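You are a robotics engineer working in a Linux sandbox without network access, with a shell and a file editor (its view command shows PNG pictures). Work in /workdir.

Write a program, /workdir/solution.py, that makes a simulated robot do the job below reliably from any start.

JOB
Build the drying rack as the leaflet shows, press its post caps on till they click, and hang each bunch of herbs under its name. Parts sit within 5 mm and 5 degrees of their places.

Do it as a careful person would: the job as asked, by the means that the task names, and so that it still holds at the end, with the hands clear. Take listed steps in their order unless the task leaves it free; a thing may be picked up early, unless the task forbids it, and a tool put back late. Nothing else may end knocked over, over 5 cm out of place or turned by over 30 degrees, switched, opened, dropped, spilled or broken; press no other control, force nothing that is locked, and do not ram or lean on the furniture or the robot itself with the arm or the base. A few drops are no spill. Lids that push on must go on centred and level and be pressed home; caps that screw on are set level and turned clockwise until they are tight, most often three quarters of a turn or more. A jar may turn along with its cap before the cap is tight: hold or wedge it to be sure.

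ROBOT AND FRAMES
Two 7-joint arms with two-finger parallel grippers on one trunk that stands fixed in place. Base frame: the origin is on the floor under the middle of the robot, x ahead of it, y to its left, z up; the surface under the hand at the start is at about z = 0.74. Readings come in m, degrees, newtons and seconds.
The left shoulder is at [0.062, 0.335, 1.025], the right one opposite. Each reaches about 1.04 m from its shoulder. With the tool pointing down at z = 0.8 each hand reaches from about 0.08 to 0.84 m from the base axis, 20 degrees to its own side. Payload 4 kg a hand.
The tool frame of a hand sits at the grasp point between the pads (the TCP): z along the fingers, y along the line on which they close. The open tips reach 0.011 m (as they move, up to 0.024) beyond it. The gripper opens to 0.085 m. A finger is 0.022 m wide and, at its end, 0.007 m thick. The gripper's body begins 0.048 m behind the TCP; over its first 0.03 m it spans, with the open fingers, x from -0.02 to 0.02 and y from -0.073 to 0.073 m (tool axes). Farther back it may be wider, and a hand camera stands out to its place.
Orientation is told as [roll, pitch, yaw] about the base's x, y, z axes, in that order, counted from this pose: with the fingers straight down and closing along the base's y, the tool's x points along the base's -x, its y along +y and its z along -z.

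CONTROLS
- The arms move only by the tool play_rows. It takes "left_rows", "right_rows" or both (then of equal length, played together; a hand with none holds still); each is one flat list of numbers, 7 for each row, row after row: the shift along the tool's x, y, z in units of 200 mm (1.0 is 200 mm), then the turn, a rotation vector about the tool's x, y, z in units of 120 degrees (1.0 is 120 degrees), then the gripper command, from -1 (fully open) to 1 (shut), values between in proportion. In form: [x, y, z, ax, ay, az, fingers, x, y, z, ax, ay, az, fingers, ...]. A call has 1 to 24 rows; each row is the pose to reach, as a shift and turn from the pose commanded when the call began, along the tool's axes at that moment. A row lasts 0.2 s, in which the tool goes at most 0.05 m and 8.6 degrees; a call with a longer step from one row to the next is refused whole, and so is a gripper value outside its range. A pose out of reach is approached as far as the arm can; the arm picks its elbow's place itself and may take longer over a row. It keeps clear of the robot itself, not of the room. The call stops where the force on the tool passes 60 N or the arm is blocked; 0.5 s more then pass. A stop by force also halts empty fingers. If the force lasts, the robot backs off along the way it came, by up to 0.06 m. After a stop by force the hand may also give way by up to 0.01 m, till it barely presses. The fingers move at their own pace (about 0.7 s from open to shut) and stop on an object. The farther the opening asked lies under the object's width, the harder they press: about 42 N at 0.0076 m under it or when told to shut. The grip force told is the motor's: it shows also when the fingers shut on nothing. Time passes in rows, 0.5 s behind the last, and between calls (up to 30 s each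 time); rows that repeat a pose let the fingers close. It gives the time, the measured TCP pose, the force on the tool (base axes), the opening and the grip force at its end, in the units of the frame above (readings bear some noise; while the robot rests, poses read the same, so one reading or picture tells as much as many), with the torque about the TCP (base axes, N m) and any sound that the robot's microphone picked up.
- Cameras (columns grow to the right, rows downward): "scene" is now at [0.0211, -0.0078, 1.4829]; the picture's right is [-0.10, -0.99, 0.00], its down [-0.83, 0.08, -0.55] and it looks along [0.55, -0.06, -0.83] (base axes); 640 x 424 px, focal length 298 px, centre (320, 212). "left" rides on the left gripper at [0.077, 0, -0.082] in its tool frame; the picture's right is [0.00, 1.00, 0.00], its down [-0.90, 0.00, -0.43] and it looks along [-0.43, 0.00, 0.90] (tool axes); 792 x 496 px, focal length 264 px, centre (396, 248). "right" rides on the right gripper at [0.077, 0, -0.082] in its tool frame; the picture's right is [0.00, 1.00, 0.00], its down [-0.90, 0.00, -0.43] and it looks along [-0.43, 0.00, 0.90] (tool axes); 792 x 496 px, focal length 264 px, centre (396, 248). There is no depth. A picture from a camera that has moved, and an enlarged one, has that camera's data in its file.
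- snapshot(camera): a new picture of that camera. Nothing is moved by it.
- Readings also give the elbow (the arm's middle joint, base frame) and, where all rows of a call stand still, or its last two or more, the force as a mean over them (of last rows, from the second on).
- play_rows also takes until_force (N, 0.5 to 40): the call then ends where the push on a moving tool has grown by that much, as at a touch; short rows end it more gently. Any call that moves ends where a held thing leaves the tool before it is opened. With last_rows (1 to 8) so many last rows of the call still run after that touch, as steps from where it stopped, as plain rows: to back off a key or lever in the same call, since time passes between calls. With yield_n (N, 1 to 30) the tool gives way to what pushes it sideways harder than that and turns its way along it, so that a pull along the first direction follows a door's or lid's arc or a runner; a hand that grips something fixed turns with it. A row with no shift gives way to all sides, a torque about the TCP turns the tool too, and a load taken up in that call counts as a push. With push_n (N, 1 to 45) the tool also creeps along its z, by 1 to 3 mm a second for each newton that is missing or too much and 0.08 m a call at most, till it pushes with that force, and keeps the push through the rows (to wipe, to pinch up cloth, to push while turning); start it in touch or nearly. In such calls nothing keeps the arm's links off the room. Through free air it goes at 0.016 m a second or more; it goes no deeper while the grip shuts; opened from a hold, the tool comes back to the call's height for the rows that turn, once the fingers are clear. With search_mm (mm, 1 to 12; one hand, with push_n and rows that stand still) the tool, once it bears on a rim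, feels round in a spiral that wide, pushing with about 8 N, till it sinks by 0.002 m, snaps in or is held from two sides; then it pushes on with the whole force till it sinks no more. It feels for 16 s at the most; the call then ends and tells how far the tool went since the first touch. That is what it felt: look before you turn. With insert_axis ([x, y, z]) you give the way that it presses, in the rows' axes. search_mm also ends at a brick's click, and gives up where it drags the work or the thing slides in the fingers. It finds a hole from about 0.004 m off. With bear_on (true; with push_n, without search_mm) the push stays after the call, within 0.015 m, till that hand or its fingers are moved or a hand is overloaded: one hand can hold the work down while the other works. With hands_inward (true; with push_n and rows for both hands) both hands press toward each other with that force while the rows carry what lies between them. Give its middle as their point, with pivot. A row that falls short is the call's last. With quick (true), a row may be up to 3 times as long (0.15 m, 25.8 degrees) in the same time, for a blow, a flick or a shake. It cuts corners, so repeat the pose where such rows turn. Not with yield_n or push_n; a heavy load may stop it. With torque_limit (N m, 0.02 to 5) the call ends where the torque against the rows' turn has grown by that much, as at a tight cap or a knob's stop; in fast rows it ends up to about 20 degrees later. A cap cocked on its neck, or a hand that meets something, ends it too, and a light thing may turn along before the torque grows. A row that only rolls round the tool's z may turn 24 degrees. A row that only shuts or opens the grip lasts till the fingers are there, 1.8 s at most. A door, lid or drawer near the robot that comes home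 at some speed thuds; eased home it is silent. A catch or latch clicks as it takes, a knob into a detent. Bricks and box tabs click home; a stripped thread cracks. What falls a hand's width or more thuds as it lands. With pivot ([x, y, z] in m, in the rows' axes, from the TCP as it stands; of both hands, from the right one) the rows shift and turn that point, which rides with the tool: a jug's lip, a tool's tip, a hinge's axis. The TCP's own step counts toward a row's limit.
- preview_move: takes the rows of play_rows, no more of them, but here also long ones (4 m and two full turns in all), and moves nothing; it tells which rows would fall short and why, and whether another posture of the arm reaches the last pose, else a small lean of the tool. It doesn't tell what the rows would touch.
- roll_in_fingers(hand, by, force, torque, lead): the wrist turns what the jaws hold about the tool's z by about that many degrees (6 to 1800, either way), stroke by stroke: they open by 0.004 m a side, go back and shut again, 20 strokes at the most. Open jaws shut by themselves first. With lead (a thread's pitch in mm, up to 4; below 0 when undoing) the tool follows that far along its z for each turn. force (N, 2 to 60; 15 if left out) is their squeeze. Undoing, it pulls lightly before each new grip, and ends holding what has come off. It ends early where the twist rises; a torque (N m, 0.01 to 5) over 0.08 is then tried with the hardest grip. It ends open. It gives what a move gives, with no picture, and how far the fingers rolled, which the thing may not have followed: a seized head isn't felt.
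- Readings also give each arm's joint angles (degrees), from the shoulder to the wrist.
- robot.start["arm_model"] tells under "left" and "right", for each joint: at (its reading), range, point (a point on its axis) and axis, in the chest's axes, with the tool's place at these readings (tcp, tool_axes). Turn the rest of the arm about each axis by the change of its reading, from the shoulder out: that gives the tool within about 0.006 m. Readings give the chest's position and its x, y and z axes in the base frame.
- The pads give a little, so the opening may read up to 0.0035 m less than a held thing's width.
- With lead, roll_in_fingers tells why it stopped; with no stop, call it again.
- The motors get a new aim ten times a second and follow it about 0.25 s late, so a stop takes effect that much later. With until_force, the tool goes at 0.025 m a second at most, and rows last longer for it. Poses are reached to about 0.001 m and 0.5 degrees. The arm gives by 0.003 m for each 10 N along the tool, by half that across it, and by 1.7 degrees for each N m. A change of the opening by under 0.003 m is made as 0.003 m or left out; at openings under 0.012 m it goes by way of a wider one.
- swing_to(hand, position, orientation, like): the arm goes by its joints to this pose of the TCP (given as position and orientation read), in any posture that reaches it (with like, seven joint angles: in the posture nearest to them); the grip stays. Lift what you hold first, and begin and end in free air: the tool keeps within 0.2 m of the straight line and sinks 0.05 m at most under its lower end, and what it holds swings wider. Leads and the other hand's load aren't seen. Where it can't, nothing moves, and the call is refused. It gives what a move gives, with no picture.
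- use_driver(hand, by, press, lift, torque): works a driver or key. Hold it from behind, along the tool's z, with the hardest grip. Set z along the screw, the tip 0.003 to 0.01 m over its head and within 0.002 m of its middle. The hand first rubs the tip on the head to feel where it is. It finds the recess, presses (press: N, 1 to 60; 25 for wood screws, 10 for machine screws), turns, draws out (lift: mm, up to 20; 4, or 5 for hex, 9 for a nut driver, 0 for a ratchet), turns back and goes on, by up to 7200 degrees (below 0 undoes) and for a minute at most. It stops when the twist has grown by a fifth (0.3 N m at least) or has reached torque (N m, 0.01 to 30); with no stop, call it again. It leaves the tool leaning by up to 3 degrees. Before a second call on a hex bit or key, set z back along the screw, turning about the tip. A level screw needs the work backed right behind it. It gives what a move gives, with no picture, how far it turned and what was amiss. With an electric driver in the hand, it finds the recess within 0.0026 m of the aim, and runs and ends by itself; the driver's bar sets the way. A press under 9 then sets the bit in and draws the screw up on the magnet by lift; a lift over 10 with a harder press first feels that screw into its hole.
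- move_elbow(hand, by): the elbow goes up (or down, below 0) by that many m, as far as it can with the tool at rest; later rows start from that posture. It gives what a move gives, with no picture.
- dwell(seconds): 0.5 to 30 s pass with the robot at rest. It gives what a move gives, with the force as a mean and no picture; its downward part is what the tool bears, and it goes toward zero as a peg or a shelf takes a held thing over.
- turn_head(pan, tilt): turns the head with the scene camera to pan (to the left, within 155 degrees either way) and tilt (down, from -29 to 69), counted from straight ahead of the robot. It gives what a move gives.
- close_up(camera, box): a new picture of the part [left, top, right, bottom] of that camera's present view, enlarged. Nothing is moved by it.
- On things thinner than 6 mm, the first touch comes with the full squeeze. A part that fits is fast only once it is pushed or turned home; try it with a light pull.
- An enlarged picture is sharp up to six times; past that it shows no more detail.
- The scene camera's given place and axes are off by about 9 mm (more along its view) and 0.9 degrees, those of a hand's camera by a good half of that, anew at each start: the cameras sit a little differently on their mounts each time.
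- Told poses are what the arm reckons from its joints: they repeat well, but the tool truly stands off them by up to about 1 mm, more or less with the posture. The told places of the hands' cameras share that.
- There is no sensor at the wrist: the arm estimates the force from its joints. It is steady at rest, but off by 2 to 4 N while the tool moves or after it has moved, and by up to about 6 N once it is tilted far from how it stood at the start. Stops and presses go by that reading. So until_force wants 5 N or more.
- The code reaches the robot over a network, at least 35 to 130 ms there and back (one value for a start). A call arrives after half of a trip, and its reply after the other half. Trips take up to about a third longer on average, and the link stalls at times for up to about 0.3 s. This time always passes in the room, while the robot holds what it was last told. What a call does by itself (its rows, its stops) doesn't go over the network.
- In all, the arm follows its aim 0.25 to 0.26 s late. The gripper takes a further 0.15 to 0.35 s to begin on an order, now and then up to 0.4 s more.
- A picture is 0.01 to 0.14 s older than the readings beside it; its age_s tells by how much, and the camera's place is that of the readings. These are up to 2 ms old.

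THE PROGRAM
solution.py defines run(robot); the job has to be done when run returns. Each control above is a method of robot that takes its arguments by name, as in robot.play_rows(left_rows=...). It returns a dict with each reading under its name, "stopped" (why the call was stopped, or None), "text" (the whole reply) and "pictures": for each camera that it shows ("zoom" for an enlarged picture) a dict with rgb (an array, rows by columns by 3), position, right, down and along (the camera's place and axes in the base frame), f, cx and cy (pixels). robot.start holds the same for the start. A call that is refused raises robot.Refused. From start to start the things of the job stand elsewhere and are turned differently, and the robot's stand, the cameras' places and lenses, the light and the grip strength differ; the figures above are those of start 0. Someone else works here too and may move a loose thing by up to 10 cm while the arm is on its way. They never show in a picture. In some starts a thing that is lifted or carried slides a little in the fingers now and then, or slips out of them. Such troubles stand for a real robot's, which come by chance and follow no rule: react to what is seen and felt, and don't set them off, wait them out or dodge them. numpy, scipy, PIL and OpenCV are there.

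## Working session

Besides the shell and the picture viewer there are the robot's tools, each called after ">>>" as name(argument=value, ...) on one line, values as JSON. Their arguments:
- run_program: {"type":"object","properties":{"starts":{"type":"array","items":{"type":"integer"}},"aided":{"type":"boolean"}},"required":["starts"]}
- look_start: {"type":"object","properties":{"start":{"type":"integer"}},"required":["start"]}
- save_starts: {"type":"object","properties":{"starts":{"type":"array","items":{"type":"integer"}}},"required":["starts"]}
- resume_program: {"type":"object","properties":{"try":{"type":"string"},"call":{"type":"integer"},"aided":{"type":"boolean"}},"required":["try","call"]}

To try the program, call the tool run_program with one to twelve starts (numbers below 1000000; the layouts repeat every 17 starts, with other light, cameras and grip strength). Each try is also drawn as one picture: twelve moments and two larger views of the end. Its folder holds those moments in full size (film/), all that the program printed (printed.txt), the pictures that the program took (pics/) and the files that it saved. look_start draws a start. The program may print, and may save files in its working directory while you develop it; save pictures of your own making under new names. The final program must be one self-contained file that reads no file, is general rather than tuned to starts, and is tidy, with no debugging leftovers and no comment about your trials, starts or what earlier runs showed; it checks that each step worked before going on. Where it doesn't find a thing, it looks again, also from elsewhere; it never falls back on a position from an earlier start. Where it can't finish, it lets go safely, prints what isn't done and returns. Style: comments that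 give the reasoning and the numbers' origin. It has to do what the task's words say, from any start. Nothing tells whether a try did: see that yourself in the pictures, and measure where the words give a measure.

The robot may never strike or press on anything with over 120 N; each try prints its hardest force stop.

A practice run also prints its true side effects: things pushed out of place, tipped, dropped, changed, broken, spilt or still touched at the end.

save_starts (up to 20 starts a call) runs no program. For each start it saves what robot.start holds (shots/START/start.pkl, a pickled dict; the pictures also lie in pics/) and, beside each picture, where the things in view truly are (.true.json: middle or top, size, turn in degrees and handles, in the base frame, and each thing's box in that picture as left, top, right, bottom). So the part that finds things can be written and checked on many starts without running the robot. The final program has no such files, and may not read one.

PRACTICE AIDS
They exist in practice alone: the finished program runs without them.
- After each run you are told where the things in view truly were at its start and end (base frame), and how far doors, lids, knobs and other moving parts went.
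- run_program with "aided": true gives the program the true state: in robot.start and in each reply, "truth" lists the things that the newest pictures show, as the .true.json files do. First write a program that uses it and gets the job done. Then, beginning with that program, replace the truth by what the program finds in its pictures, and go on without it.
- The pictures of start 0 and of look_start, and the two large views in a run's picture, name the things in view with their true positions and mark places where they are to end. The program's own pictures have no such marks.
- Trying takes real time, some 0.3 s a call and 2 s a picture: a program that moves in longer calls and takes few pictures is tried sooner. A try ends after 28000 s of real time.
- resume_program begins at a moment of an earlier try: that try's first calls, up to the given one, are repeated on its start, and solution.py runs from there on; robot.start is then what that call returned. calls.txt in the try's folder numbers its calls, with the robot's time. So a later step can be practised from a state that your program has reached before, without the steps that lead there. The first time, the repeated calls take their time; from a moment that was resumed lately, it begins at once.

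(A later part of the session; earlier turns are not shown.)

```bash
cd /workdir; cat src/80_build.py
```

```text
# ---------------------------------------------------------------- building

class Builder(Handler):
    """Does the leaflet's steps."""

    def __init__(self, robot):
        super().__init__(robot)
        self.rack = Rack(self.bench)
        self.sited = False
        self.roomy = None  # the rack's pose at which every loose part was last known to stay in reach

    def set_aside(self, part, site=None, keep_off=False):
        seats = self.rack.seats_for(part)
        self.lay_aside(part, self.rack.ways_in(seats[0], site), self.rack.seats.index(seats[-1]), keep_off)

    def free_both(self):
        for hand in self.hands:
            if hand.load:
                self.set_aside(hand.load)

    # ---- the base

    def find_front(self):
        """Looks for the pale lettering on the long side of the base that faces the robot more."""
        base = self.rack.base
        if base.T[:3, 1] @ base.middle < 0:
            base.T = base.T @ turn(Z, 180)
        for _ in range(2):
            directions = [base.T[:3, 1] - steep * Z for steep in (1, 1.7, 2.5)]
            camera = self.visit(apply(base.T, (0, -0.055, 0.009)), directions, 0.2)
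            if camera:
                x, z = np.meshgrid(np.arange(-45, 45, 0.5), np.arange(4, 15, 0.5))
                points = apply(base.T, np.column_stack([x.ravel(), np.full(x.size, -55), z.ravel()]) * MM)
                light = colours([camera.look(points)], points, self.bench.shapes([base]))[:, 0]
                if np.isfinite(light).mean() > 0.4:
                    contrast = np.ptp(np.nanpercentile(light, (30, 95)))
                    note("lettering", contrast)  # dev
                    base.T, base.checked = base.T @ turn(Z, 0 if contrast > 0.4 else 180), True
                    return
            base.T = base.T @ turn(Z, 180)
        raise Trouble("neither long side of the base can be seen")

    def place_base(self):
        """Slides the base to where both arms can build on it, with its front to the robot. Once
        it has been there, it is left unless it is 7 mm further off than that."""
        shoulders = [hand.chain.shoulder for hand in self.hands]
        for _ in range(12):
            base = self.rack.base
            if not base.checked:
                self.find_front()
            if unfitness(*base.T[:2, 3], heading(base.T[:, 0]), shoulders, -0.007 * self.sited) == 0:
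                self.sited = True
                return self.rack.stands_at(base.T)
            path = slide_path(self.bench, base, shoulders)
            swept = np.any([self.bench.plan.outline(BASE, T, 2 * MM) for T in straight(path, 0.01, 3)], axis=0)
            held = [hand.load for hand in self.hands if hand.load]
            crossed = [p for p in self.bench.loose() if (self.bench.covered([p], 0) & swept).any()]
            in_way = [p for p in held if p.kind is not RAIL] + crossed or self.hemmed_in(base, path[-1])
            note("path", len(path), path[-1][:2, 3], heading(path[-1][:, 0]), [p.kind.name for p in in_way])  # dev
            if in_way or not self.slide(base, path):
                if not in_way + held:
                    raise NoWay("no hand can slide the base")
                part = min(in_way + held, key=lambda p: p.kind is RAIL)
                self.clear_away(part, path[-1], binary_dilation(swept, iterations=3))
        raise NoWay("the base does not get to its place")

    def clear_away(self, part, site, swept):
        """Takes a part out of the base's way. The long rail seldom has a place to go before the
        posts are off the table, so one hand keeps it till then."""
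        self.rack.reserve(site)
        if part.kind is RAIL and len(self.free_hands()) == 2:
            for hand in self.hands:
                for grasp in self.grasps(part, part.T, [hand])[:1]:
                    return self.take(part, grasp)
        with suppress(NoWay):  # failing that, it will have to be moved once more
            return self.set_aside(part, site, swept)
        self.lay_aside(part, keep_off=swept)

    def slide(self, base, path):
        """Draws the base along as much of the path as one grip allows, since it is too heavy to be
        lifted by one end. Tells whether a free hand could."""
        for share in (1, 0.7, 0.45, 0.25):
            stretch = [shift(z=1 * MM) @ T for T in path[:max(2, round(share * len(path)))]]
            grasps = self.grasps(base, base.T, self.free_hands(), slide=stretch)
            if grasps:
                break
        else:
            return False
        hand, planned = grasps[0].hand, base.T
        self.take(base, grasps[0], [T @ inv(grasps[0].grip) for T in stretch])
        try:
            if apart(planned, base.T)[0] < 5 * MM:
                hand.follow([T @ inv(hand.grip) for T in stretch + [shift(z=-1 * MM) @ stretch[-1]]], 0.008, 2.0)
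        finally:
            hand.let_go()
            self.rack.stands_at(base.T)
        base.tried.clear()
        self.find_rack()
        return True

    def find_rack(self):
        """Looks at the rack from before and above."""
        target = apply(self.rack.T, (0, 0, 0.08 if self.rack.built() else 0))
        out = unit(target * (1, 1, 0))
        for slopes_down in ((1.0, 1.7, 0.6), (3.0, 0.4)):
            camera = self.visit(target, [out - steep * Z for steep in slopes_down], 0.33)
            T = camera and self.rack.find(camera.look())
            if T is not None:
                return self.rack.stands_at(T)
        if not self.rack.built():
            self.bench.lose(self.rack.base)
        raise Trouble("the rack can't be found")

    def make_room(self):
        """Moves the parts that no hand could get at once the rack stands beside them."""
        if self.roomy is not None and stride(self.roomy, self.rack.T, 0.012, 4) < 1:
            return
        roomy = self.rack.T
        for part in self.bench.loose():
            earlier = self.rack.seats.index(self.rack.seats_for(part)[-1])
            if not self.within_reach(part, also=self.bench.reserved[:earlier]):
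                try:
                    self.set_aside(part)
                except NoWay:  # there may be a way once a hand is free or other parts are gone
                    roomy = None
        self.roomy = roomy

    # ---- building a part in

    def watch(self, fitting):
        """Brings the other hand's camera to a side view of the joint, if that hand is free and
        can get there. A held part slips in the plane of the pads, which is best seen face on;
        30 degrees off that, the holes show too."""
        hand, seat = fitting.hand, fitting.seat
        steps = hand.chain.trace(hand.q, straight(fitting.course() + [fitting.tool(0) @ shift(z=-0.07)]))[0][:, 0]
        obstacles = self.bench.obstacles(balls=hand.balls(steps[::2]).reshape(-1, 4))
        joints = apply(self.rack.T, seat.joints - 5 * MM * seat.way)
        holder = placed(hand_balls(hand.width), fitting.tool(seat.depth))[0]
        options = []
        for azimuth, steep in itertools.product(range(0, 360, 15), (0.2, 0.5, 0.9)):
            direction = unit(turn(Z, azimuth)[:3, 0] - steep * Z)
            eye = joints.mean(0) - 0.27 * direction
            covered = behind(holder, joints, eye).any() or any(
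                hidden(shape.boxes, apply(inv(T), joints), apply(inv(T), eye)).any()
                for shape, T in self.bench.shapes())
            if not covered and direction @ fitting.way > 0.1:
                off = np.degrees(np.arccos(abs(direction @ hand.tool[:3, 1])))
                edge_on = max(0, 0.5 - direction @ fitting.way) * (seat.kind is BUNCH)  # its loop has to show open
                options.append((direction, ((off - 30) / 20) ** 2 + (edge_on / 0.2) ** 2))
        if not hand.other.load and options:
            fitting.watcher = self.point_camera(self.viewpoints(hand.other, joints.mean(0), options, 0.27, obstacles))
        note("watch", len(options), fitting.watcher and (inv(self.rack.T) @ fitting.watcher.place())[:3, 2])  # dev

    def build_in(self, fitting):
        hand, seat = fitting.hand, fitting.seat
        self.travel(hand, fitting.course())
        self.watch(fitting)
        T = fitting.watcher and self.rack.find(fitting.watcher.look())
        if T is not None and stride(self.rack.T, T, 0.008, 3) > 1:
            self.rack.stands_at(T)
            raise Trouble("the rack has been moved")
        try:
            fitting.complete()
        except Trouble:
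            if hand.load and not hand.emptied:
                raise
            hand.load = None  # it may have slipped into its seat
        if not fitting.holds() and not self.sits(fitting.part, seat):
            self.bench.lose(fitting.part)
            raise Trouble(f"{seat.name} did not stay in its place")
        fitting.part.seat = seat
        self.rack.stands_at(self.rack.T)

    def sits(self, part, seat):
        """Whether a close look of its own shows a part in a seat. It is tried from both sides of
        the front, and the rack is found anew in between."""
        for side in (-1, 1):
            part.T = self.rack.T @ seat.T
            corners = apply(part.T, seat.kind.corners)
            directions = [self.rack.T[:3, :3] @ (aside * side, 1, -steep)
                          for steep in (0.4, 0.8) for aside in (0.4, 0.15)]
            camera = self.visit(part.middle, directions, 0.25)
            if camera and self.rack.holds(part, seat, [camera.look(np.vstack([corners - 0.05, corners + 0.05]))]):
                return True
            with suppress(Trouble):
                self.find_rack()
        return False

    def press_on(self, cap):
        """Presses down a cap that stands on its post. The shut fingers bear flat on it, with their
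        tips or their side, so that the rack isn't pushed sideways. Push fits take up to 30 N."""
        dome = pose(apply(self.rack.T @ cap.seat.T, CAP_HEIGHT * MM * Z))
        touches = DOWN @ shift(z=-tip_reach(0)), turn(Y, -89) @ shift(0.011, 0, 0.012 - tip_reach(0))
        courses = [[shift(z=up) @ dome @ turn(Z, yaw) @ touch for up in (0.04, -0.005)]
                   for yaw in range(0, 360, 30) for touch in touches]
        hand, course = self.bring_tips(cap, courses, 8 * MM)
        hand.hone(shift(z=0.012) @ course[-1], tolerance=1 * MM)
        cap.clicked = hand.press(-Z, 35)
        hand.go(course[0])
        if not cap.clicked:
            self.find_rack()
            if not self.sits(cap, cap.seat):
                self.bench.lose(cap)
            raise Trouble(f"{cap.seat.name} has not clicked")

    def offer(self, hand, seat):
        """Builds in the part that a hand holds, or else lays it down to be taken anew."""
        part = hand.load
        if hand.other.load:
            with suppress(NoWay):  # its camera is wanted, but it can be done without
                return self.set_aside(hand.other.load)
        fitting = min((Fitting(self.rack, hand, seat, turned) for turned in seat.turns), key=Fitting.ease)
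        part.fittings += 1
        if part.fittings <= 2 and np.isfinite(fitting.ease()):
            return self.build_in(fitting)
        part.balked.append(hand)
        self.set_aside(part)

    def fetch(self, seat):
        """Takes the handiest part for a seat, or first lays one where it can be taken the right way."""
        parts = [p for p in self.bench.loose() if seat in self.rack.seats_for(p)]
        options = [(grasp, part) for part in parts
                   for grasp in self.grasps(part, part.T, self.free_hands(), self.rack.ways_in(seat), True)[:1]]
        grasp, part = min(options, key=lambda option: option[0].cost, default=(None, None))
        if grasp and len(part.tried) < 3:
            note("fill", seat.name, grasp.hand.name, grasp.cost, part.middle)  # dev
            return self.take(part, grasp)
        if len(self.free_hands()) < 2:
            return self.free_both()
        for part in sorted(parts, key=lambda p: len(p.tried)):
            with suppress(NoWay):
                return self.set_aside(part)
        raise NoWay(f"no hand can get at {seat.name}")

    def advance(self):
        """Does whatever comes next, going by how things stand."""
        for hand in self.hands:
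            if hand.emptied:
                part, hand.load = hand.load, None
                part.T = hand.tool @ hand.grip
                self.bench.lose(part)
        if not self.surveyed:
            self.survey()
        self.recover()
        if self.rack.astray:
            self.find_rack()
        seat = self.rack.undone()[0]
        if not self.rack.built():
            self.place_base()
        elif len(self.rack.built()) < 5:  # it may have been moved; a screen will cover the grips on it
            with suppress(NoWay):
                self.place_base()
        for hand in self.hands:
            if hand.load and seat in self.rack.seats_for(hand.load):
                return self.offer(hand, seat)
        if seat.kind is not POST:
            self.free_both()
        for part in self.rack.built():
            if part.seat is seat:
                return self.press_on(part)
        self.make_room()
        self.fetch(seat)

    def inspect(self):
        """Looks the finished rack over from the front. A part that this view leaves in doubt gets
        a closer look, and if it isn't there, its seat is open again."""
        target, back = apply(self.rack.T, (0, 0, 0.16)), self.rack.T[:3, 1]
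        camera = self.visit(target, [back - steep * Z for steep in (0.4, 0.7, 0.2)], 0.35)
        corners = apply(self.rack.T, list(itertools.product((-0.17, 0.17), (-0.06, 0.06), (0, 0.3))))
        views = [camera.look(corners)] if camera else []
        T = self.rack.find(views[0]) if views else None
        if T is None:
            self.find_rack()
        else:
            self.rack.stands_at(T)
        for part in self.rack.built():
            if not self.rack.holds(part, part.seat, views) and not self.sits(part, part.seat):
                self.bench.lose(part)
                raise Trouble(f"{part.seat.name} has left its place")

    def work(self):
        """Fills the seats one by one. After a mishap the next step starts from what is then seen."""
        steps, mishap = Counter(), "the parts can't be taken the right way round"
        while True:
            checkpoint(self)  # dev
            undone = tuple(self.rack.undone())
            steps[undone[:1]] += 1
            if steps[undone[:1]] > 16:  # a seat takes two or three steps if all goes well
                raise Trouble(mishap)
            try:
                if not undone:
                    return self.inspect()
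                self.advance()
            except Trouble as trouble:
                note("TROUBLE", trouble)  # dev
                mishap = str(trouble)
                self.rack.astray |= isinstance(trouble, Astray)

    def stand_down(self):
        """Lays down whatever the hands hold, and takes them clear of the rack."""
        for hand in self.hands:
            with suppress(Trouble):
                if hand.load:
                    self.lay_aside(hand.load)
            with suppress(Trouble):
                if hand.load:  # no free place is in reach, so it goes down where it is
                    hand.feel((self.bench.level - hand.tool[2, 3]) * Z, 6, 4 * MM)
                    hand.let_go()
        for hand in self.hands + self.hands[:1]:  # the first may have to wait for the second
            with suppress(Trouble):
                self.park(hand)


def run(robot):
    builder = Builder(robot)
    try:
        builder.work()
        print("The rack is built and the herbs are hung.")
    except Trouble as trouble:
        undone = ", ".join(seat.name for seat in builder.rack.undone()) or "the last check"
        print(f"Gave up: {trouble}. Not done: {undone}.")
    builder.stand_down()
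```

View /workdir/runs/037_start134/film.png

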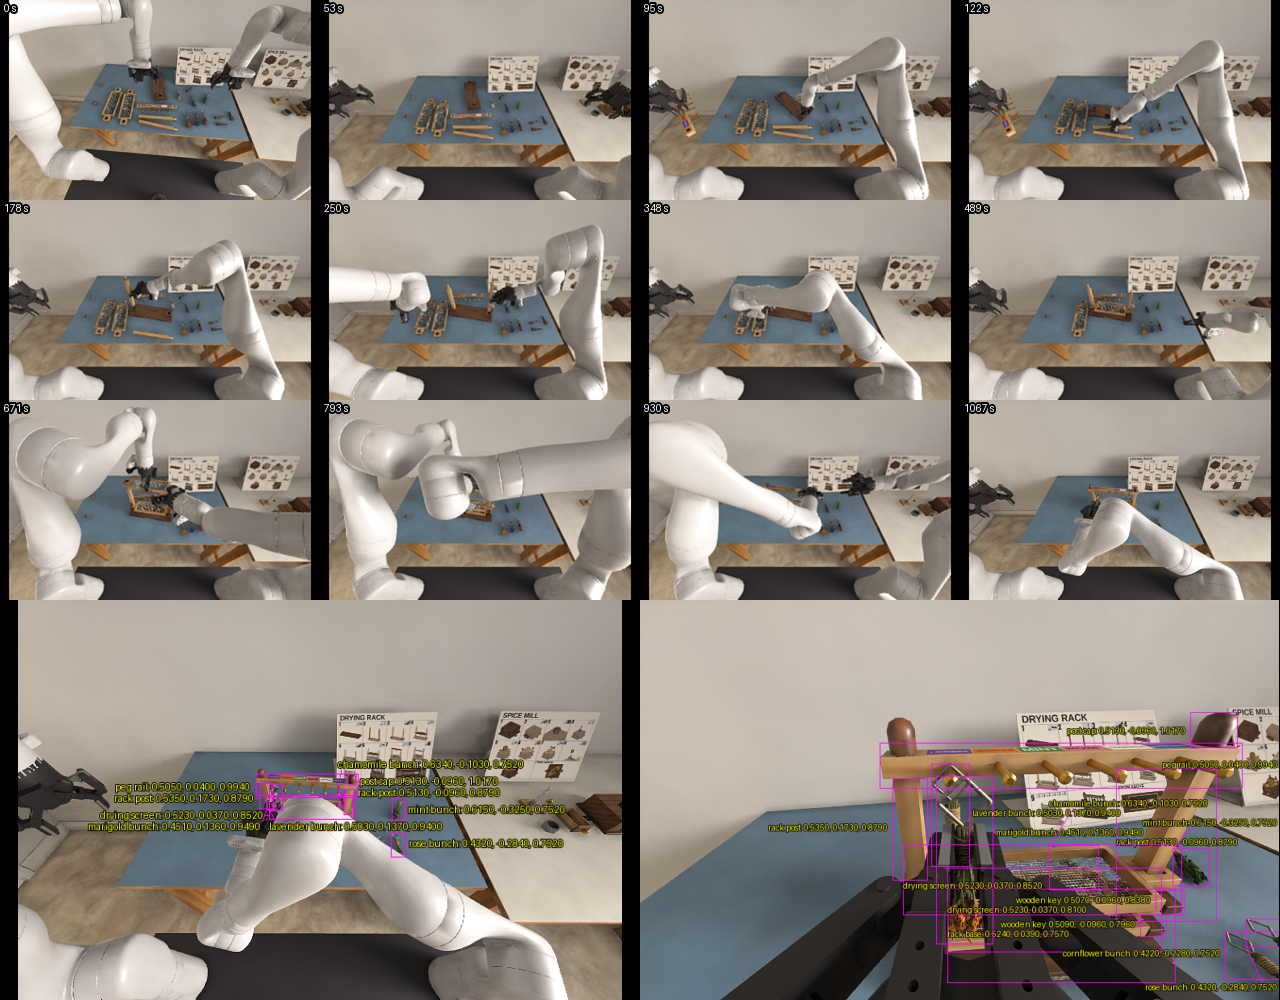

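```bash
cd /workdir; python3 dev/t_sw.py runs/037_start134 560 571 | cut -c1-260; ls runs/037_start134/ | tail -12; ls runs/037_start134/pics | tail -8; cat src/50_hand.py
```

```text
560 play_rows {'right_rows': 10, 'until_force': np.int64(9)}
     left [0.3202, 0.5198, 1.08] [0.0, -0.2, -134.9] [-14.5, 1.4, 22.7, 99.0, -0.6, 80.0, -7.8] 0.0853 [-1.7, 1.9, 1.6]
     right [0.4187, -0.161, 0.766] [0.1, 0.0, -169.7] [21.5, 38.0, -5.0, 115.9, 7.2, 26.4, -21.5] 0.0229 [0.0, -0.6, 0.8]
     1036.3 None None
561 play_rows {'right_rows': array([0.  , 0.  , 0.  , 0.  , 0.  , 0.  , 0.91])}
     left [0.3202, 0.5198, 1.08] [0.0, -0.2, -134.9] [-14.5, 1.4, 22.7, 99.0, -0.6, 80.0, -7.8] 0.0853 [-1.6, 1.9, 1.7]
     right [0.4187, -0.1609, 0.766] [0.1, 0.0, -169.7] [21.5, 38.0, -5.0, 115.9, 7.1, 26.4, -21.5] 0.0124 [0.1, -0.7, 1.0]
     1037.7 None None
562 close_up {'camera': 'right', 'box': array([152, 162, 623, 456])}
563 play_rows {'right_rows': 7}
     left [0.3202, 0.5198, 1.08] [0.0, -0.2, -134.9] [-14.5, 1.4, 22.7, 99.0, -0.6, 80.0, -7.8] 0.0853 [-1.7, 2.0, 1.6]
     right [0.4182, -0.1611, 0.8164] [0.0, 0.1, -169.7] [20.5, 31.5, -6.4, 114.2, 6.0, 34.6, -20.5] 0.0121 [0.2, 0.3, -2.1]
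     1039.7 None None
564 swing_to {'hand': 'right', 'position': array([ 0.34, -0.15,  0.82]), 'orientation': array([  38.83,    8.13, -168.62]), 'like': array([ 49.57,  42.15, -15.09, 112.64,  43.09,  64.82, -87.4 ])}
     left [0.3202, 0.5198, 1.0801] [0.0, -0.2, -134.9] [-14.5, 1.4, 22.7, 99.0, -0.6, 80.0, -7.8] 0.0853 [-1.5, 2.7, 2.5]
     right [0.3376, -0.1554, 0.8229] [38.9, 8.3, -168.7] [51.1, 41.8, -12.8, 112.7, 42.0, 63.9, -86.4] 0.0121 [0.9, -1.1, -0.6]
     1044.7 None None
565 swing_to {'hand': 'right', 'position': array([ 0.34, -0.14,  0.83]), 'orientation': array([  42.61,   15.25, -166.  ]), 'like': array([ 53.73,  43.67, -16.34, 112.42,  48.39,  69.14, -96.95])}
     left [0.3202, 0.5199, 1.08] [0.0, -0.2, -134.9] [-14.5, 1.4, 22.7, 99.0, -0.6, 80.0, -7.8] 0.0853 [-1.4, 2.8, 2.4]
     right [0.3431, -0.142, 0.8329] [42.8, 15.4, -166.0] [54.8, 43.5, -14.9, 112.4, 47.8, 68.7, -96.4] 0.0121 [1.2, -0.7, 0.2]
     1045.9 None None
566 swing_to {'hand': 'right', 'position': array([0.44, 0.14, 0.97]), 'orientation': array([-113.03,   89.61,   58.55]), 'like': array([  70.25,   61.7 ,  -19.4 ,   90.38,  100.26,  103.95, -149.49])}
     left [0.3202, 0.5198, 1.08] [0.0, -0.2, -134.9] [-14.5, 1.4, 22.7, 99.0, -0.6, 80.0, -7.8] 0.0853 [-1.3, 3.1, 2.3]
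     right [0.4393, 0.1372, 0.9662] [-131.2, 89.5, 40.7] [71.2, 61.4, -17.6, 90.7, 99.6, 102.7, -150.0] 0.0121 [-0.2, -2.9, -1.8]
     1049.6 None None
567 play_rows {'right_rows': 2}
     left [0.3202, 0.5198, 1.08] [0.0, -0.2, -134.9] [-14.5, 1.4, 22.7, 99.0, -0.6, 80.0, -7.8] 0.0853 [-1.3, 3.1, 2.4]
     right [0.4386, 0.1371, 0.9673] [-58.3, 89.8, 113.1] [72.1, 60.8, -16.2, 90.3, 98.1, 101.5, -149.5] 0.0121 [0.1, -2.9, -1.7]
     1050.5 None None
568 play_rows {'left_rows': 15}
     left [0.408, 0.2759, 1.0841] [-0.6, -63.4, -59.4] [-18.8, 7.4, 25.5, 127.5, -63.7, 83.0, -44.0] 0.0853 [-1.8, 3.6, -0.8]
     right [0.4387, 0.137, 0.9671] [-56.5, 89.8, 114.9] [72.1, 60.9, -16.2, 90.3, 98.1, 101.5, -149.5] 0.0121 [-0.3, -2.8, -0.7]
     1054.4 None None
569 snapshot {'camera': 'left'}
570 play_rows {'left_rows': 15}
     left [0.3209, 0.5185, 1.0802] [-0.1, -0.1, -135.0] [-15.0, 1.3, 21.7, 99.0, -0.4, 79.8, -8.2] 0.0853 [-1.8, -0.2, -0.9]
     right [0.4387, 0.137, 0.967] [-55.7, 89.8, 115.7] [72.1, 60.9, -16.2, 90.3, 98.1, 101.5, -149.5] 0.0121 [-0.5, -2.4, 0.1]
     1066.8 None None
state_473.pkl
state_50.pkl
state_504.pkl
state_516.pkl
state_524.pkl
state_551.pkl
state_563.pkl
state_569.pkl
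state_570.pkl
state_63.pkl
state_70.pkl
state_98.pkl
603_zoom.json
603_zoom.png
610_zoom.json
610_zoom.png
615_zoom.json
615_zoom.png
622_left.json
622_left.png
# ---------------------------------------------------------------- the robot

DOWN = turn(Y, 180)  # the tool at orientation [0, 0, 0]
OPEN = 0.085
# Where the cameras are told to ride on the tools: the mean of many readings, as one is 0.5 mm off.
RIDES = {name: shift(0.077, 0, z) @ turn(Y, -25.48) @ turn(Z, 90)
         for name, z in (("left", -0.0807), ("right", -0.0816))}


class Trouble(Exception):
    """A step did not go as planned."""


class NoWay(Trouble):
    """An arm can't get where it should."""


class Astray(Trouble):
    """The rack may no longer be where it stood."""


class Body:
    """The robot with its latest readings, and the last sound that it heard."""

    def __init__(self, robot):
        self.robot, self.reading, self.sound = robot, robot.start, ""
        self.hands = [Hand(self, "left"), Hand(self, "right")]
        self.scene = Camera(self, "scene")

    @property
    def clicked(self):
        return "snap" in self.sound or "click" in self.sound

    def call(self, control, **arguments):
        try:
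            reply = getattr(self.robot, control)(**arguments)
        except self.robot.Refused as refusal:
            raise NoWay(f"{control} was refused ({refusal})") from refusal
        if "time" in reply:  # a picture comes without readings
            self.reading, self.sound = reply, str(reply.get("heard") or self.sound)
            for hand in self.hands:
                hand.tool = hand.read_tool()
        return reply


class Camera:
    """A camera on a hand or on the head, with the correction of its told place."""

    def __init__(self, body, name, hand=None):
        self.body, self.name, self.hand = body, name, hand
        self.mount = np.eye(4)
        self.table = None  # the bare table's colour in this camera
        self.first = View(self, body.robot.start["pictures"][name])
        self.told = RIDES[name] if hand else self.first.T

    def carrier(self):
        return self.hand.tool if self.hand else np.eye(4)

    @property
    def on_tool(self):
        return self.told @ self.mount

    def place(self):
        return self.carrier() @ self.on_tool

    def correct(self, change, views):
        self.mount = self.mount @ change
        for view in views:
            if view.camera is self:
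                view.T = view.T @ change

    def look(self, points=None):
        """A new view: the whole picture, or as enlarged as will still show the points."""
        whole, box = self.first.size, None
        if points is not None:
            uv = np.clip(self.first.project(points, self.place())[0], 0, whole)
            size = whole * max((np.ptp(uv, axis=0) / whole).max() * 1.1, 1 / 6)  # sharp up to six times
            if size[0] < 0.8 * whole[0]:
                corner = np.clip((uv.min(0) + uv.max(0) - size) / 2, 0, whole - size)
                box = [int(v) for v in np.r_[corner, corner + size]]
        if box:
            picture = self.body.call("close_up", camera=self.name, box=box)["pictures"]["zoom"]
        else:
            picture = self.body.call("snapshot", camera=self.name)["pictures"][self.name]
        if self.hand:  # a picture tells the hand's pose more finely than a reading does
            self.hand.tool = camera_pose(picture) @ inv(self.told)
        else:
            self.told = camera_pose(picture)
        return View(self, picture, self.mount, self.blocked())

    def blocked(self):
        """A test for what the robot hides from this camera as it stands now."""
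        balls = np.vstack([h.limbs(h.q)[0] if h is self.hand else h.balls(h.q, False)[0] for h in self.body.hands])
        if not self.hand:
            return lambda points, eye: behind(balls, points, eye)
        into, fingers = inv(self.hand.tool), finger_boxes(self.hand.width)
        return lambda points, eye: behind(balls, points, eye) | hidden(fingers, apply(into, points), apply(into, eye))


class Hand:
    """One arm with its gripper. load is the part it holds, grip that part's pose in the tool
    frame, and gripped the opening that was read on it."""

    def __init__(self, body, name):
        self.body, self.name = body, name
        start = body.reading
        self.chain = Chain(start["arm_model"][name], pose(start["chest position"], np.array(start["chest axes"]).T))
        self.side = np.sign(self.chain.shoulder[1])
        self.opening, self.load, self.grip, self.gripped = OPEN, None, None, 0.0
        self.tool = self.read_tool()
        self.camera = Camera(body, name, self)
        # Its parking places beside the shoulder, near and far, and the room that it takes at the far one.
        self.parks = [shift(x, y * self.side, z) @ turn(Z, 180 + yaw * self.side) @ DOWN
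                      for x, y, z, yaw in ((0.32, 0.52, 1.08, 45), (0.1, 0.72, 1.12, 80))]
        self.parked = Obstacles([], self.balls(self.chain.postures(self.parks[1])[0])[0])

    def read(self, what):
        return np.array(self.body.reading[f"{self.name}_{what}"])

    def read_tool(self):
        R = Rotation.from_euler("xyz", self.read("orientation"), degrees=True).as_matrix()
        return pose(self.read("position"), R) @ DOWN

    @property
    def q(self):
        return self.read("joint angles")

    @property
    def width(self):
        return float(self.read("width"))

    @property
    def emptied(self):
        """Whether its load has slipped out, so that the fingers have closed further."""
        return self.load is not None and self.width < self.gripped - 3.5 * MM

    @property
    def other(self):
        return self.body.hands[self is self.body.hands[0]]

    def limbs(self, q):
        """Upper arm and forearm as balls, for each posture."""
        shoulder, elbow, wrist = self.chain.forward(q)[1][:, [1, 3, 5]].transpose(1, 0, 2)
        centres = [a + t * (b - a) for a, b, count in ((shoulder, elbow, 6), (elbow, wrist, 5))
                   for t in np.arange(1, count + 1) / count]
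        return np.concatenate([np.stack(centres, axis=1), np.full((len(elbow), len(centres), 1), 0.062)], axis=2)

    def bulk(self, opening):
        """The gripper with what it holds, or else opened that far, as balls in the tool frame."""
        if not self.load:
            return hand_balls(opening)
        return np.vstack([hand_balls(self.width), placed(self.load.kind.balls, self.grip)[0]])

    def balls(self, q, loaded=True):
        """The whole arm as balls, for each posture."""
        balls = self.bulk(max(self.width, self.opening)) if loaded else hand_balls(max(self.width, self.opening))
        return np.concatenate([self.limbs(q), placed(balls, self.chain.forward(q)[0])], axis=1)

    def move(self, control, **arguments):
        """Makes a call that moves this hand, and checks its load. Returns why it stopped, or None."""
        stopped = self.body.call(control, **arguments)["stopped"]
        if self.emptied:
            raise Trouble(f"the {self.load.kind.name} slipped out of the {self.name} hand")
        return stopped

    # ---- moves along a given way

    def play(self, poses, **options):
        """One call's rows through these poses of the TCP. Returns why it stopped, or None."""
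        moves = [untwist(inv(self.tool) @ T) for T in poses]
        rows = [[*(x[:3] / 0.2), *(np.degrees(x[3:]) / 120), 1 - 2 * self.opening / OPEN] for x in moves]
        stopped = self.move("play_rows", **{f"{self.name}_rows": np.ravel(rows).tolist()}, **options)
        # Readings scatter more than the arm does, so a short move is mostly taken on trust.
        miss = (poses[-1] - self.tool)[:3, 3]
        if not stopped and np.linalg.norm(miss) < 2.5 * MM:
            self.tool = pose(miss * max(0, 0.8 - np.linalg.norm(moves[-1][:3]) / 0.1)) @ self.tool
        return stopped

    def follow(self, poses, step=0.045, degrees=8.0):
        """Goes through poses in free air, by at most these steps a row. An arm that is held up
        without a stop still aims at the last row, so it is led back to before where it got."""
        for rows in paced([self.tool] + list(poses), step, degrees):
            way = [self.tool] + rows
            stopped = self.play(rows)
            if stopped or stride(self.tool, rows[-1], 0.01, 3) > 1:
                if not stopped:
                    got, self.tool = np.argmin([stride(self.tool, T, step, degrees) for T in way]), rows[-1]
                    self.play(way[max(0, got - 2):][::-1])
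                raise Astray(f"the {self.name} arm was held up on its way")

    def go(self, T, step=0.025):
        self.follow([T], step, 6.0)

    def hone(self, T, points=np.zeros((1, 3)), tolerance=0.3 * MM):
        """Goes to T, and corrects until these points of the tool frame are where they belong. The
        wrist has 0.6 degrees of play, so a smaller turn is made up for by a shift where that will do."""
        for _ in range(5):
            errors = apply(T, points) - apply(self.tool, points)
            if apart(self.tool, T)[1] > 0.7 or np.linalg.norm(errors[0] - errors[-1]) > 3 * tolerance:
                self.go(T, 0.01)
            elif np.linalg.norm(errors.mean(0)) > tolerance:
                self.go(pose(errors.mean(0)) @ self.tool, 0.01)

    def feel(self, move, force, step=1.5 * MM):
        """Creeps by move, or until the push grows by force. Tells whether it met something. A stop
        takes 0.25 s, so at 1.5 mm a row the arm (0.3 mm per N) presses some 6 N harder."""
        poses = straight([self.tool, pose(move) @ self.tool], step, 2)[1:]
        return any(self.play(poses[i:i + 24], until_force=force) for i in range(0, len(poses), 24))

    def press(self, way, most):
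        """Presses along way, aiming 3 mm (3 to 9 N) further each time, till something clicks or the
        push has reached most, and goes back. Tells whether it clicked."""
        unloaded, self.body.sound = self.read("wrist_force"), ""
        for aim in np.arange(3, 46, 3) * MM:
            self.play([pose(3 * MM * way) @ self.tool])
            note("pressing", (unloaded - self.read("wrist_force")) @ way, self.body.sound)  # dev
            if self.body.clicked or (unloaded - self.read("wrist_force")) @ way > most:
                break
        self.play([pose(-share * aim * way) @ self.tool for share in (0.25, 0.5, 0.75, 1, 1)])
        return self.body.clicked

    def grope(self, way):
        """Presses along way and feels round in a spiral till the load sinks in."""
        self.play([self.tool], push_n=10, search_mm=4, insert_axis=(way @ self.tool[:3, :3]).tolist())

    def fingers(self, opening):
        """Opens or shuts the fingers; a single row lasts till they are there."""
        self.opening = float(np.clip(opening, 0, OPEN))
        self.play([self.tool])

    def let_go(self):
        """Opens the fingers by 5 mm a side and draws the hand back along them."""
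        part, self.load = self.load, None
        part.T = self.tool @ self.grip
        self.fingers(self.gripped + 0.01)
        self.go(self.tool @ shift(z=-0.07), 0.015)

    # ---- moves by a way of its own

    def ways(self, poses, obstacles):
        """Postures at the first pose from which straight moves reach the others, with their strains."""
        q = self.chain.postures(poses[0])[:10] if self.chain.stretch(poses) < 1 else []
        return self.usable(q, poses, obstacles) if len(q) else (np.zeros((0, 7)), np.zeros(0))

    def ease(self, poses, obstacles):
        """What it costs the arm to get to the first pose and on to the others; infinite if it can't."""
        goals, strains = self.ways(poses, obstacles)
        return np.min(strains + np.linalg.norm(goals - self.q, axis=1) / 150, initial=np.inf)

    def usable(self, q, poses, obstacles):
        steps, strain = self.chain.trace(q, straight(poses))
        clear = obstacles.gap(self.limbs(steps.reshape(-1, 7))).reshape(len(steps), -1).min(0) > 0.005
        clear &= self.other.parked.gap(self.balls(steps[0], False)) > 0.025
        strain = strain + (steps[0, :, 5] < 0)  # to bend the wrist the other way takes a swing
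        good = clear & np.isfinite(strain)
        return np.atleast_2d(q)[good], strain[good]

    def route(self, goal, obstacles, margin):
        """Postures that lead clear of the obstacles to the goal when joined by even turns of the
        joints, or None. They are picked from postures above both ends and nearer the robot."""
        ends = np.array([self.q, goal])
        mixed = ends[0] + np.array([0, 0, 0.3, 0.5, 0.7, 1, 1])[:, None] * (ends[1] - ends[0])
        seeds, targets = [], []
        for q, T in zip(mixed[1:-1], self.chain.forward(mixed[1:-1])[0]):
            for back, out, up in itertools.product((0, 0.1, 0.2), (0, 0.15), (0, 0.07, 0.15, 0.25, 0.35)):
                seeds.append(q)
                targets.append(shift(-back, out * self.side, up) @ T)
        vias, arrived = self.chain.solve(np.array(targets), seeds)
        gaps = obstacles.gap(self.balls(ends))
        vias = vias[arrived & np.isfinite(self.chain.strain(vias)) & (obstacles.gap(self.balls(vias)) > 0.03)]
        nodes = np.vstack([ends, vias])
        places = self.chain.forward(nodes)[0][:, :3, 3]
        lengths = cdist(nodes, nodes) + 200 * cdist(places, places) + 15  # degrees; a corner costs 15
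        checked = set()
        for _ in range(150):
            before = dijkstra(lengths, indices=0, return_predecessors=True)[1]
            chain = [1]
            while before[chain[-1]] >= 0:
                chain.append(before[chain[-1]])
            if chain[-1] != 0:
                return None
            for a, b in zip(chain, chain[1:]):
                if (a, b) not in checked:
                    path = joint_path(nodes[[a, b]])
                    # The margin all along, but no more near an end than that end has itself.
                    near = cdist(self.chain.forward(path)[0][:, :3, 3], places[:2])
                    if (obstacles.gap(self.balls(path)) < np.minimum(margin, (gaps - 2 * MM + near / 4).min(1))).any():
                        lengths[a, b] = lengths[b, a] = np.inf
                        break
                    checked.add((a, b))
            else:
                return nodes[chain[::-1]]
        return None

    def travel(self, poses, obstacles):
        """Goes round the obstacles to the first pose, in a posture fit for straight moves to the others."""
        goals, strains = self.ways(poses, obstacles)
        ranking = np.argsort(strains + np.linalg.norm(goals - self.q, axis=1) / 150)
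        for order, margin in itertools.product((ranking[:2], ranking[2:6]), (0.025, 0.012)):
            routes = [nodes for nodes in (self.route(goals[i], obstacles, margin) for i in order) if nodes is not None]
            if routes:
                break
        else:
            raise NoWay(f"the {self.name} arm finds no way")
        for nodes in routes:
            tools = list(self.chain.forward(joint_path(nodes))[0][1:-1]) + poses[:1]
            # Rows leave the elbow to the arm; they will do if it then arrives as fit as planned.
            steps, strain = self.chain.trace(self.q, tools)
            then = self.usable(steps[-1], poses, obstacles)[1]
            clear = obstacles.gap(self.limbs(steps[:, 0])).min() > 0.005
            if np.isfinite(strain[0]) and clear and len(then) and then[0] < strains[order[0]] + 0.8:
                note("rows", self.name, len(nodes), "to", steps[-1, 0], "strain", then[0], strains[order[0]])  # dev
                return self.follow(tools)
        note("swing", self.name, len(routes[0]), self.q, "to", routes[0][-1], strains[order[0]])  # dev
        for q in routes[0][1:]:
            self.swing(q)
        self.go(poses[0])

    def swing(self, goal):
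        """Turns the joints evenly to a posture, by up to 70 degrees at a time and by less where
        that is refused. It doesn't stop with the wrist straight, where a pose leaves the posture open."""
        stops = [q for q in joint_path(np.array([self.q, goal]), 10)[1:-1] if abs(q[5]) > 12] + [goal]
        count = len(stops)
        while stops:
            count = min(count, max(1, sum(np.abs(q - self.q).max() <= 70 for q in stops)))
            T = self.chain.forward(stops[count - 1])[0][0] @ DOWN
            angles = Rotation.from_matrix(T[:3, :3]).as_euler("xyz", degrees=True)
            try:
                stopped = self.move("swing_to", hand=self.name, position=T[:3, 3].tolist(), orientation=angles.tolist(),
                                    like=stops[count - 1].tolist())
            except NoWay:
                if count == 1:
                    raise
                count //= 2
                continue
            # The rest of the route is clear only from the posture that was planned.
            if stopped or np.abs(self.q - stops[count - 1]).max() > 25:
                raise Astray(f"the {self.name} arm did not swing to where it should")
            stops, count = stops[count:], len(stops)


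def joint_path(nodes, step=4):
    """Postures at most step degrees apart along even turns from node to node."""
    parts = [np.linspace(a, b, int(np.abs(b - a).max() / step) + 2)[1:] for a, b in zip(nodes, nodes[1:])]
    return np.vstack([nodes[:1]] + parts)

Traceback (most recent call last):
  File "/workdir/dev/t_sw.py", line 5, in <module>
    n,kw,r=L[i-1]
           ~^^^^^
IndexError: list index out of range
```

```bash
cd /workdir; cat dev/t_sim.py | head -120; cat src/45_clear.py; cat src/76_rack.py
```

```text
"""plans a whole job from a state with all moves made true by fiat: finds dead ends in the planning"""
import os
os.environ['OMP_NUM_THREADS']=os.environ['OPENBLAS_NUM_THREADS']='1'
exec(open('/workdir/dev/replay.py').read())
cv2.setNumThreads(1)
import traceback
def fake(B):
    b=B.bench
    class R:
        class Refused(Exception): pass
        def __getattr__(s,n): raise End(n)
    B.body.robot=R()
    def setq(h,q):
        T=h.chain.forward(q)[0][0]; B.body.reading[h.name+'_joint angles']=list(q); h.tool=T
    def play(s,poses,**o):
        steps,strain=s.chain.trace(s.q,poses)
        if not np.isfinite(strain[0]): note('  (strained)',s.name,steps[-1,0])
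        setq(s,steps[-1,0]); s.tool=poses[-1]
        B.body.reading[s.name+'_width']=max(s.opening,s.want if getattr(s,'want',0) else 0)
    Hand.play=play
    Hand.swing=lambda s,q:setq(s,q)
    Hand.press=lambda s,w,m:True
    Camera.look=lambda s,p=None:s
    Handler.check=lambda s,h,p,felt=False:None
    take=Handler.take
    def t(s,part,grasp,then=None):
        grasp.hand.want=grasp.width; take(s,part,grasp,then)
    Handler.take=t
    lg=Hand.let_go
    def l(s): s.want=0; lg(s)
    Hand.let_go=l
    Rack.find=lambda s,v:s.T
    Rack.holds=lambda s,*a:True
    Fitting.holds=lambda s:True
    Fitting.measure=lambda s,*a,**k:None
    def ff(s): 
        base=s.rack.base; base.checked=True
        if base.T[:3,1]@base.middle<0: base.T=base.T@turn(Z,180)
    Builder.find_front=ff
class Stop(Exception): pass
tr=[0]; log=[]
def note(*a):
    if a[0] in('hook','TROUBLE','aside','path','  (strained)') or (a[0]=='watch' and a[2] is None): log.append(' '.join(str(round(float(x),2) if isinstance(x,(float,np.floating)) else x) for x in a))
    if a[0]=='TROUBLE':
        tr[0]+=1
        if tr[0]>7: raise Stop()
def checkpoint(b): pass
def show(*a): pass
B=load_state(sys.argv[1]); fake(B); b=B.bench
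for h in B.hands: h.want=h.gripped if h.load else 0
if os.environ.get('MID'):  # things are moved in mid-job
    rng=np.random.default_rng(int(sys.argv[2])); moved=set(); take0=Handler.take; gapmm=float(os.environ.get('GAP',3))
    def take1(s,part,grasp,then=None):
        if id(part) not in moved and rng.random()<float(os.environ['MID']):
            moved.add(id(part))
            for _ in range(200):
                a=rng.uniform(0,2*np.pi); r=rng.uniform(0.03,0.1); p=part
                T=shift(r*np.cos(a),r*np.sin(a))@pose(p.middle)@turn(Z,rng.uniform(-10,10))@pose(-p.middle)@p.T
                if not (b.plan.outline(p.kind,T,gapmm*MM)&(~b.top|b.covered(b.resting([p]),0))).any():
                    log.append(f'moved {p.kind.name} to {apply(T,p.kind.middle)[:2]}'); p.T=T
                    if p.kind is BASE: s.rack.stands_at(T)
                    return
        take0(s,part,grasp,then)
    Handler.take=take1
    _lay=Handler.put_down
    def pd(s,hand,T):
        if hand.load: _lay(s,hand,T)
    Handler.put_down=pd
    _sl=Builder.slide
    def sl(s,base,path):
        moved.add(id(base)); return _sl(s,base,path)
    Builder.slide=sl
elif len(sys.argv)>2:  # someone moves a loose thing
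    rng=np.random.default_rng(int(sys.argv[2]))
    for k in range(int(sys.argv[3]) if len(sys.argv)>3 else 1):
      for _ in range(500):
        p=rng.choice(b.resting()) if rng.random()>0.25 else b.of(BASE)[0]; a=rng.uniform(0,2*np.pi); r=rng.uniform(0.05,0.1)
        T=shift(r*np.cos(a),r*np.sin(a))@pose(p.middle)@turn(Z,rng.uniform(-5,5))@pose(-p.middle)@p.T
        o=b.plan.outline(p.kind,T,3*MM)
        if not (o&(~b.top|b.covered(b.resting([p]),0))).any(): log.append(f'moved {p.kind.name} {p.middle} by {r*np.cos(a):.2f},{r*np.sin(a):.2f}'); p.T=T; break
B.sited=False
if os.environ.get('HOOK'):
    Bench.lose=lambda s,p:None
    exec(open(os.environ['HOOK']).read(),dict(globals(),b=B))
t0=time.time()
try: B.work(); B.stand_down(); res='OK'
except (Stop,Trouble) as e: res=f'FAIL {e} at {B.rack.undone()[0].name}'; B.body.robot=None; dump_state(B,f'/tmp/fail_{sys.argv[2] if len(sys.argv)>2 else 0}.pkl')
except Exception: res='CRASH '+traceback.format_exc()
print('==',*sys.argv[1:],res,round(time.time()-t0),'s\n   '+'\n   '.join(log))
# ---------------------------------------------------------------- keeping clear

def hand_balls(opening):
    """A gripper with its camera and wrist as balls (x, y, z, radius) in the tool frame."""
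    y, z = opening / 2 / MM, tip_reach(opening) / MM
    balls = [(0, 0, -92, 42), (0, 0, -130, 47), (0, 0, -175, 50), (0, 0, -220, 50), (0, 0, -265, 52),
             (77, 0, -90, 24), (50, 0, -112, 26), (-45, 0, -100, 22)]
    for s in (-1, 1):
        balls += [(x, s * (y + 3.8), z - back, 3.8) for x in (-7.2, 0, 7.2) for back in (3.8, 13, 22, 31)]
        balls += [(x, s * (y + 9.7), z - back, 3.8) for x in (-3.5, 3.5) for back in (8.5, 17, 26, 34)]
        balls += [(0, s * (y + 14), z - 47, 14), (60, s * 25, -155, 33), (0, s * 22, -68, 22)]
        balls += [(x, s * (0.6 * y + 34), -62, 15) for x in (-6, 6)]
    return np.array(balls) * MM


def placed(balls, poses):
    """Balls given in a frame, for each of that frame's poses."""
    poses = np.reshape(poses, (-1, 4, 4))
    centres = balls[:, :3] @ poses[:, :3, :3].transpose(0, 2, 1) + poses[:, None, :3, 3]
    return np.concatenate([centres, np.broadcast_to(balls[:, 3:], centres.shape[:2] + (1,))], axis=2)


def behind(balls, points, eye):
    """Which points the balls hide from eye."""
    far, near = np.linalg.norm(points - eye, axis=1), np.linalg.norm(balls[:, :3] - eye, axis=1)
    cone = np.sqrt(np.maximum(0, 1 - (balls[:, 3] / near) ** 2)).astype(np.float32)
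    cosines = unit(points - eye).astype(np.float32) @ unit(balls[:, :3] - eye).T.astype(np.float32)
    return ((cosines > cone) & (far[:, None] > near)).any(1)


class Obstacles:
    """What a hand must keep clear of: things as (boxes, pose), and balls."""

    FAR = 0.04  # wider gaps are not told apart

    def __init__(self, things, balls):
        boxes = [(apply(T, box.mean(0)), T[:3, :3], np.ptp(box, axis=0) / 2, 0) for some, T in things for box in some]
        boxes += [(ball[:3], np.eye(3), np.zeros(3), ball[3]) for ball in balls]
        self.centres, self.axes, self.halves, self.radii = map(np.array, zip(*boxes))
        self.sizes = np.linalg.norm(self.halves, axis=1) + self.radii

    def gap(self, balls):
        """The least gap for each set of balls (sets, balls, 4)."""
        flat = balls.reshape(-1, 4)
        b, o = np.nonzero(cdist(flat[:, :3], self.centres) < flat[:, 3:] + self.sizes + self.FAR)
        local = np.einsum("ni,nij->nj", flat[b, :3] - self.centres[o], self.axes[o])
        gaps = np.linalg.norm(np.maximum(np.abs(local) - self.halves[o], 0), axis=1) - flat[b, 3] - self.radii[o]
        least = np.full(len(balls), self.FAR)
        np.minimum.at(least, b // balls.shape[1], gaps)
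        return least


class Rack:
    """The base with what has been built on it."""

    def __init__(self, bench):
        self.bench, self.seats = bench, leaflet()
        self.astray = False  # whether it may have moved since it was last seen

    @property
    def base(self):
        return self.bench.of(BASE)[0]

    @property
    def T(self):
        return self.base.T

    def built(self):
        return [p for p in self.bench.parts if p.seat]

    def open_seats(self):
        return [seat for seat in self.seats if seat not in [p.seat for p in self.bench.parts]]

    def undone(self):
        """The seats that are open, or whose cap has yet to click."""
        done = [p.seat for p in self.built() if p.clicked or p.kind is not CAP]
        return [seat for seat in self.seats if seat not in done]

    def stands_at(self, T):
        self.base.T, self.astray = T, False
        for part in self.built():
            part.T = T @ part.seat.T
        self.reserve(T)

    def reserve(self, T):
        """Marks the room of a finished rack at T, with some to spare: the keys may push it back."""
        spare = np.array([(-8, -8, -8), (8, 20, 8)]) * MM
        self.bench.reserved = [(seat.kind.bulk + spare, T @ seat.T) for seat in self.seats]

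    def ways_in(self, seat, site=None):
        """A part's course for each way round that it fits its seat."""
        site = self.T if site is None else site
        return [[site @ T @ turned for T in seat.course()] for turned in seat.turns]

    def seats_for(self, part):
        """The seats that a loose part may still take."""
        if part.kind is not BUNCH:
            return [seat for seat in self.open_seats() if seat.kind is part.kind]
        # Each label has its herb's colour. Pairing all six at once cancels how much paler the labels are.
        bunches, weights = self.bench.of(BUNCH), (0.7, 1, 2)
        herbs, names = np.array([bunch.colour for bunch in bunches]), self.bench.of(RAIL)[0].colour
        unlike = cdist(herbs * weights, names * weights, "sqeuclidean")
        return [self.seats[-6:][linear_sum_assignment(unlike)[1][bunches.index(part)]]]

    def shapes_besides(self, kinds=(BASE, POST, SCREEN, RAIL), parts=()):
        """All that may hide these kinds of its parts, and these other parts."""
        return self.bench.shapes([p for p in [self.base] + self.built() if p.kind in kinds] + list(parts))

    def guess(self, T, mm, kinds=(BASE, POST, SCREEN, RAIL), about=None):
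        """The guess that it stands level within some mm of T, going by the edges of these kinds
        of parts. With points given in about, it turns about them, and since its joints have play,
        only the edges within 70 mm of them count, unless they all belong to one part."""
        parts = [p for p in [self.base] + self.built() if p.kind in kinds]
        pieces = [(p.kind.shape, p.seat.T if p.seat else np.eye(4)) for p in parts]
        T = pose(T[:3, 3]) @ turn(Z, heading(T[:, 0]))
        sigma = spread((mm, mm, 0.8), (0.15, 0.15, mm / 3))
        if about is None:
            return Guess(Shape.joined(pieces), T, sigma, T)
        near = None if kinds == (RAIL,) else lambda points: cdist(points, about).min(1) < 0.07
        return Guess(Shape.joined(pieces), T, sigma, T @ pose(about.mean(0)), near)

    def holds(self, part, seat, views, cameras=None):
        """Whether these views show a part in a seat, within the job's 5 mm and 5 degrees. A bunch
        is free to swing and twist on its peg. An empty seat matches up to 0.4 of the edges by chance."""
        home, free = self.T @ seat.T, seat.kind is BUNCH
        guess = Guess(seat.kind.shape, home, spread(2, (4, 4, 10) if free else 1.5), home)
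        joint = self.guess(self.T, 1.5, seat.hosts, seat.joints)
        fit([guess, joint], [copy.copy(view) for view in views], self.shapes_besides(seat.hosts, [part]), cameras)
        off, angle = apart(joint.T @ seat.T, guess.T)
        note("holds", seat.name, guess.share, guess.shown, joint.share, untwist(inv(joint.T @ seat.T) @ guess.T) / spread(1, 1))  # dev
        show(views, [guess, joint], self.shapes_besides(seat.hosts, [part]))  # dev
        return guess.share > 0.5 and off < 4.5 * MM and angle < (15 if free else 5)

    def find(self, view):
        """Its pose in a view, or None: first near where it was, then up to 0.12 m from there. The bare
        base matches by up to 0.6 when it has moved along its length, so it has to match better;
        with screens, many edges lie between like tones and about half are found."""
        others, tries = self.shapes_besides() + self.bench.carried(), []
        sure = np.interp(len(self.built()), (0, 2, 5), (0.72, 0.55, 0.46))
        for reach, yaws, enough in ((0, (0,), sure), (0.02, (-5, 0, 5), sure), (0.12, (-16, -8, 0, 8, 16), 0.46)):
            steps = np.arange(-reach, reach + MM, 0.02)
            for x, y, yaw in itertools.product(steps, steps, yaws):
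                tries.append(self.guess(shift(x, y) @ self.T @ turn(Z, yaw), 6.0))
                fit(tries[-1:], [view], others)
            best = self.guess(max(tries, key=lambda guess: guess.score).T, 1.5)
            fit([best], [view], others)
            note("rack", reach, best.share, best.shown, untwist(inv(self.T) @ best.T) / spread(1, 1))  # dev
            show([view], [best], others)  # dev
            if best.share > enough and best.shown > 40:
                return best.T
        return None
```

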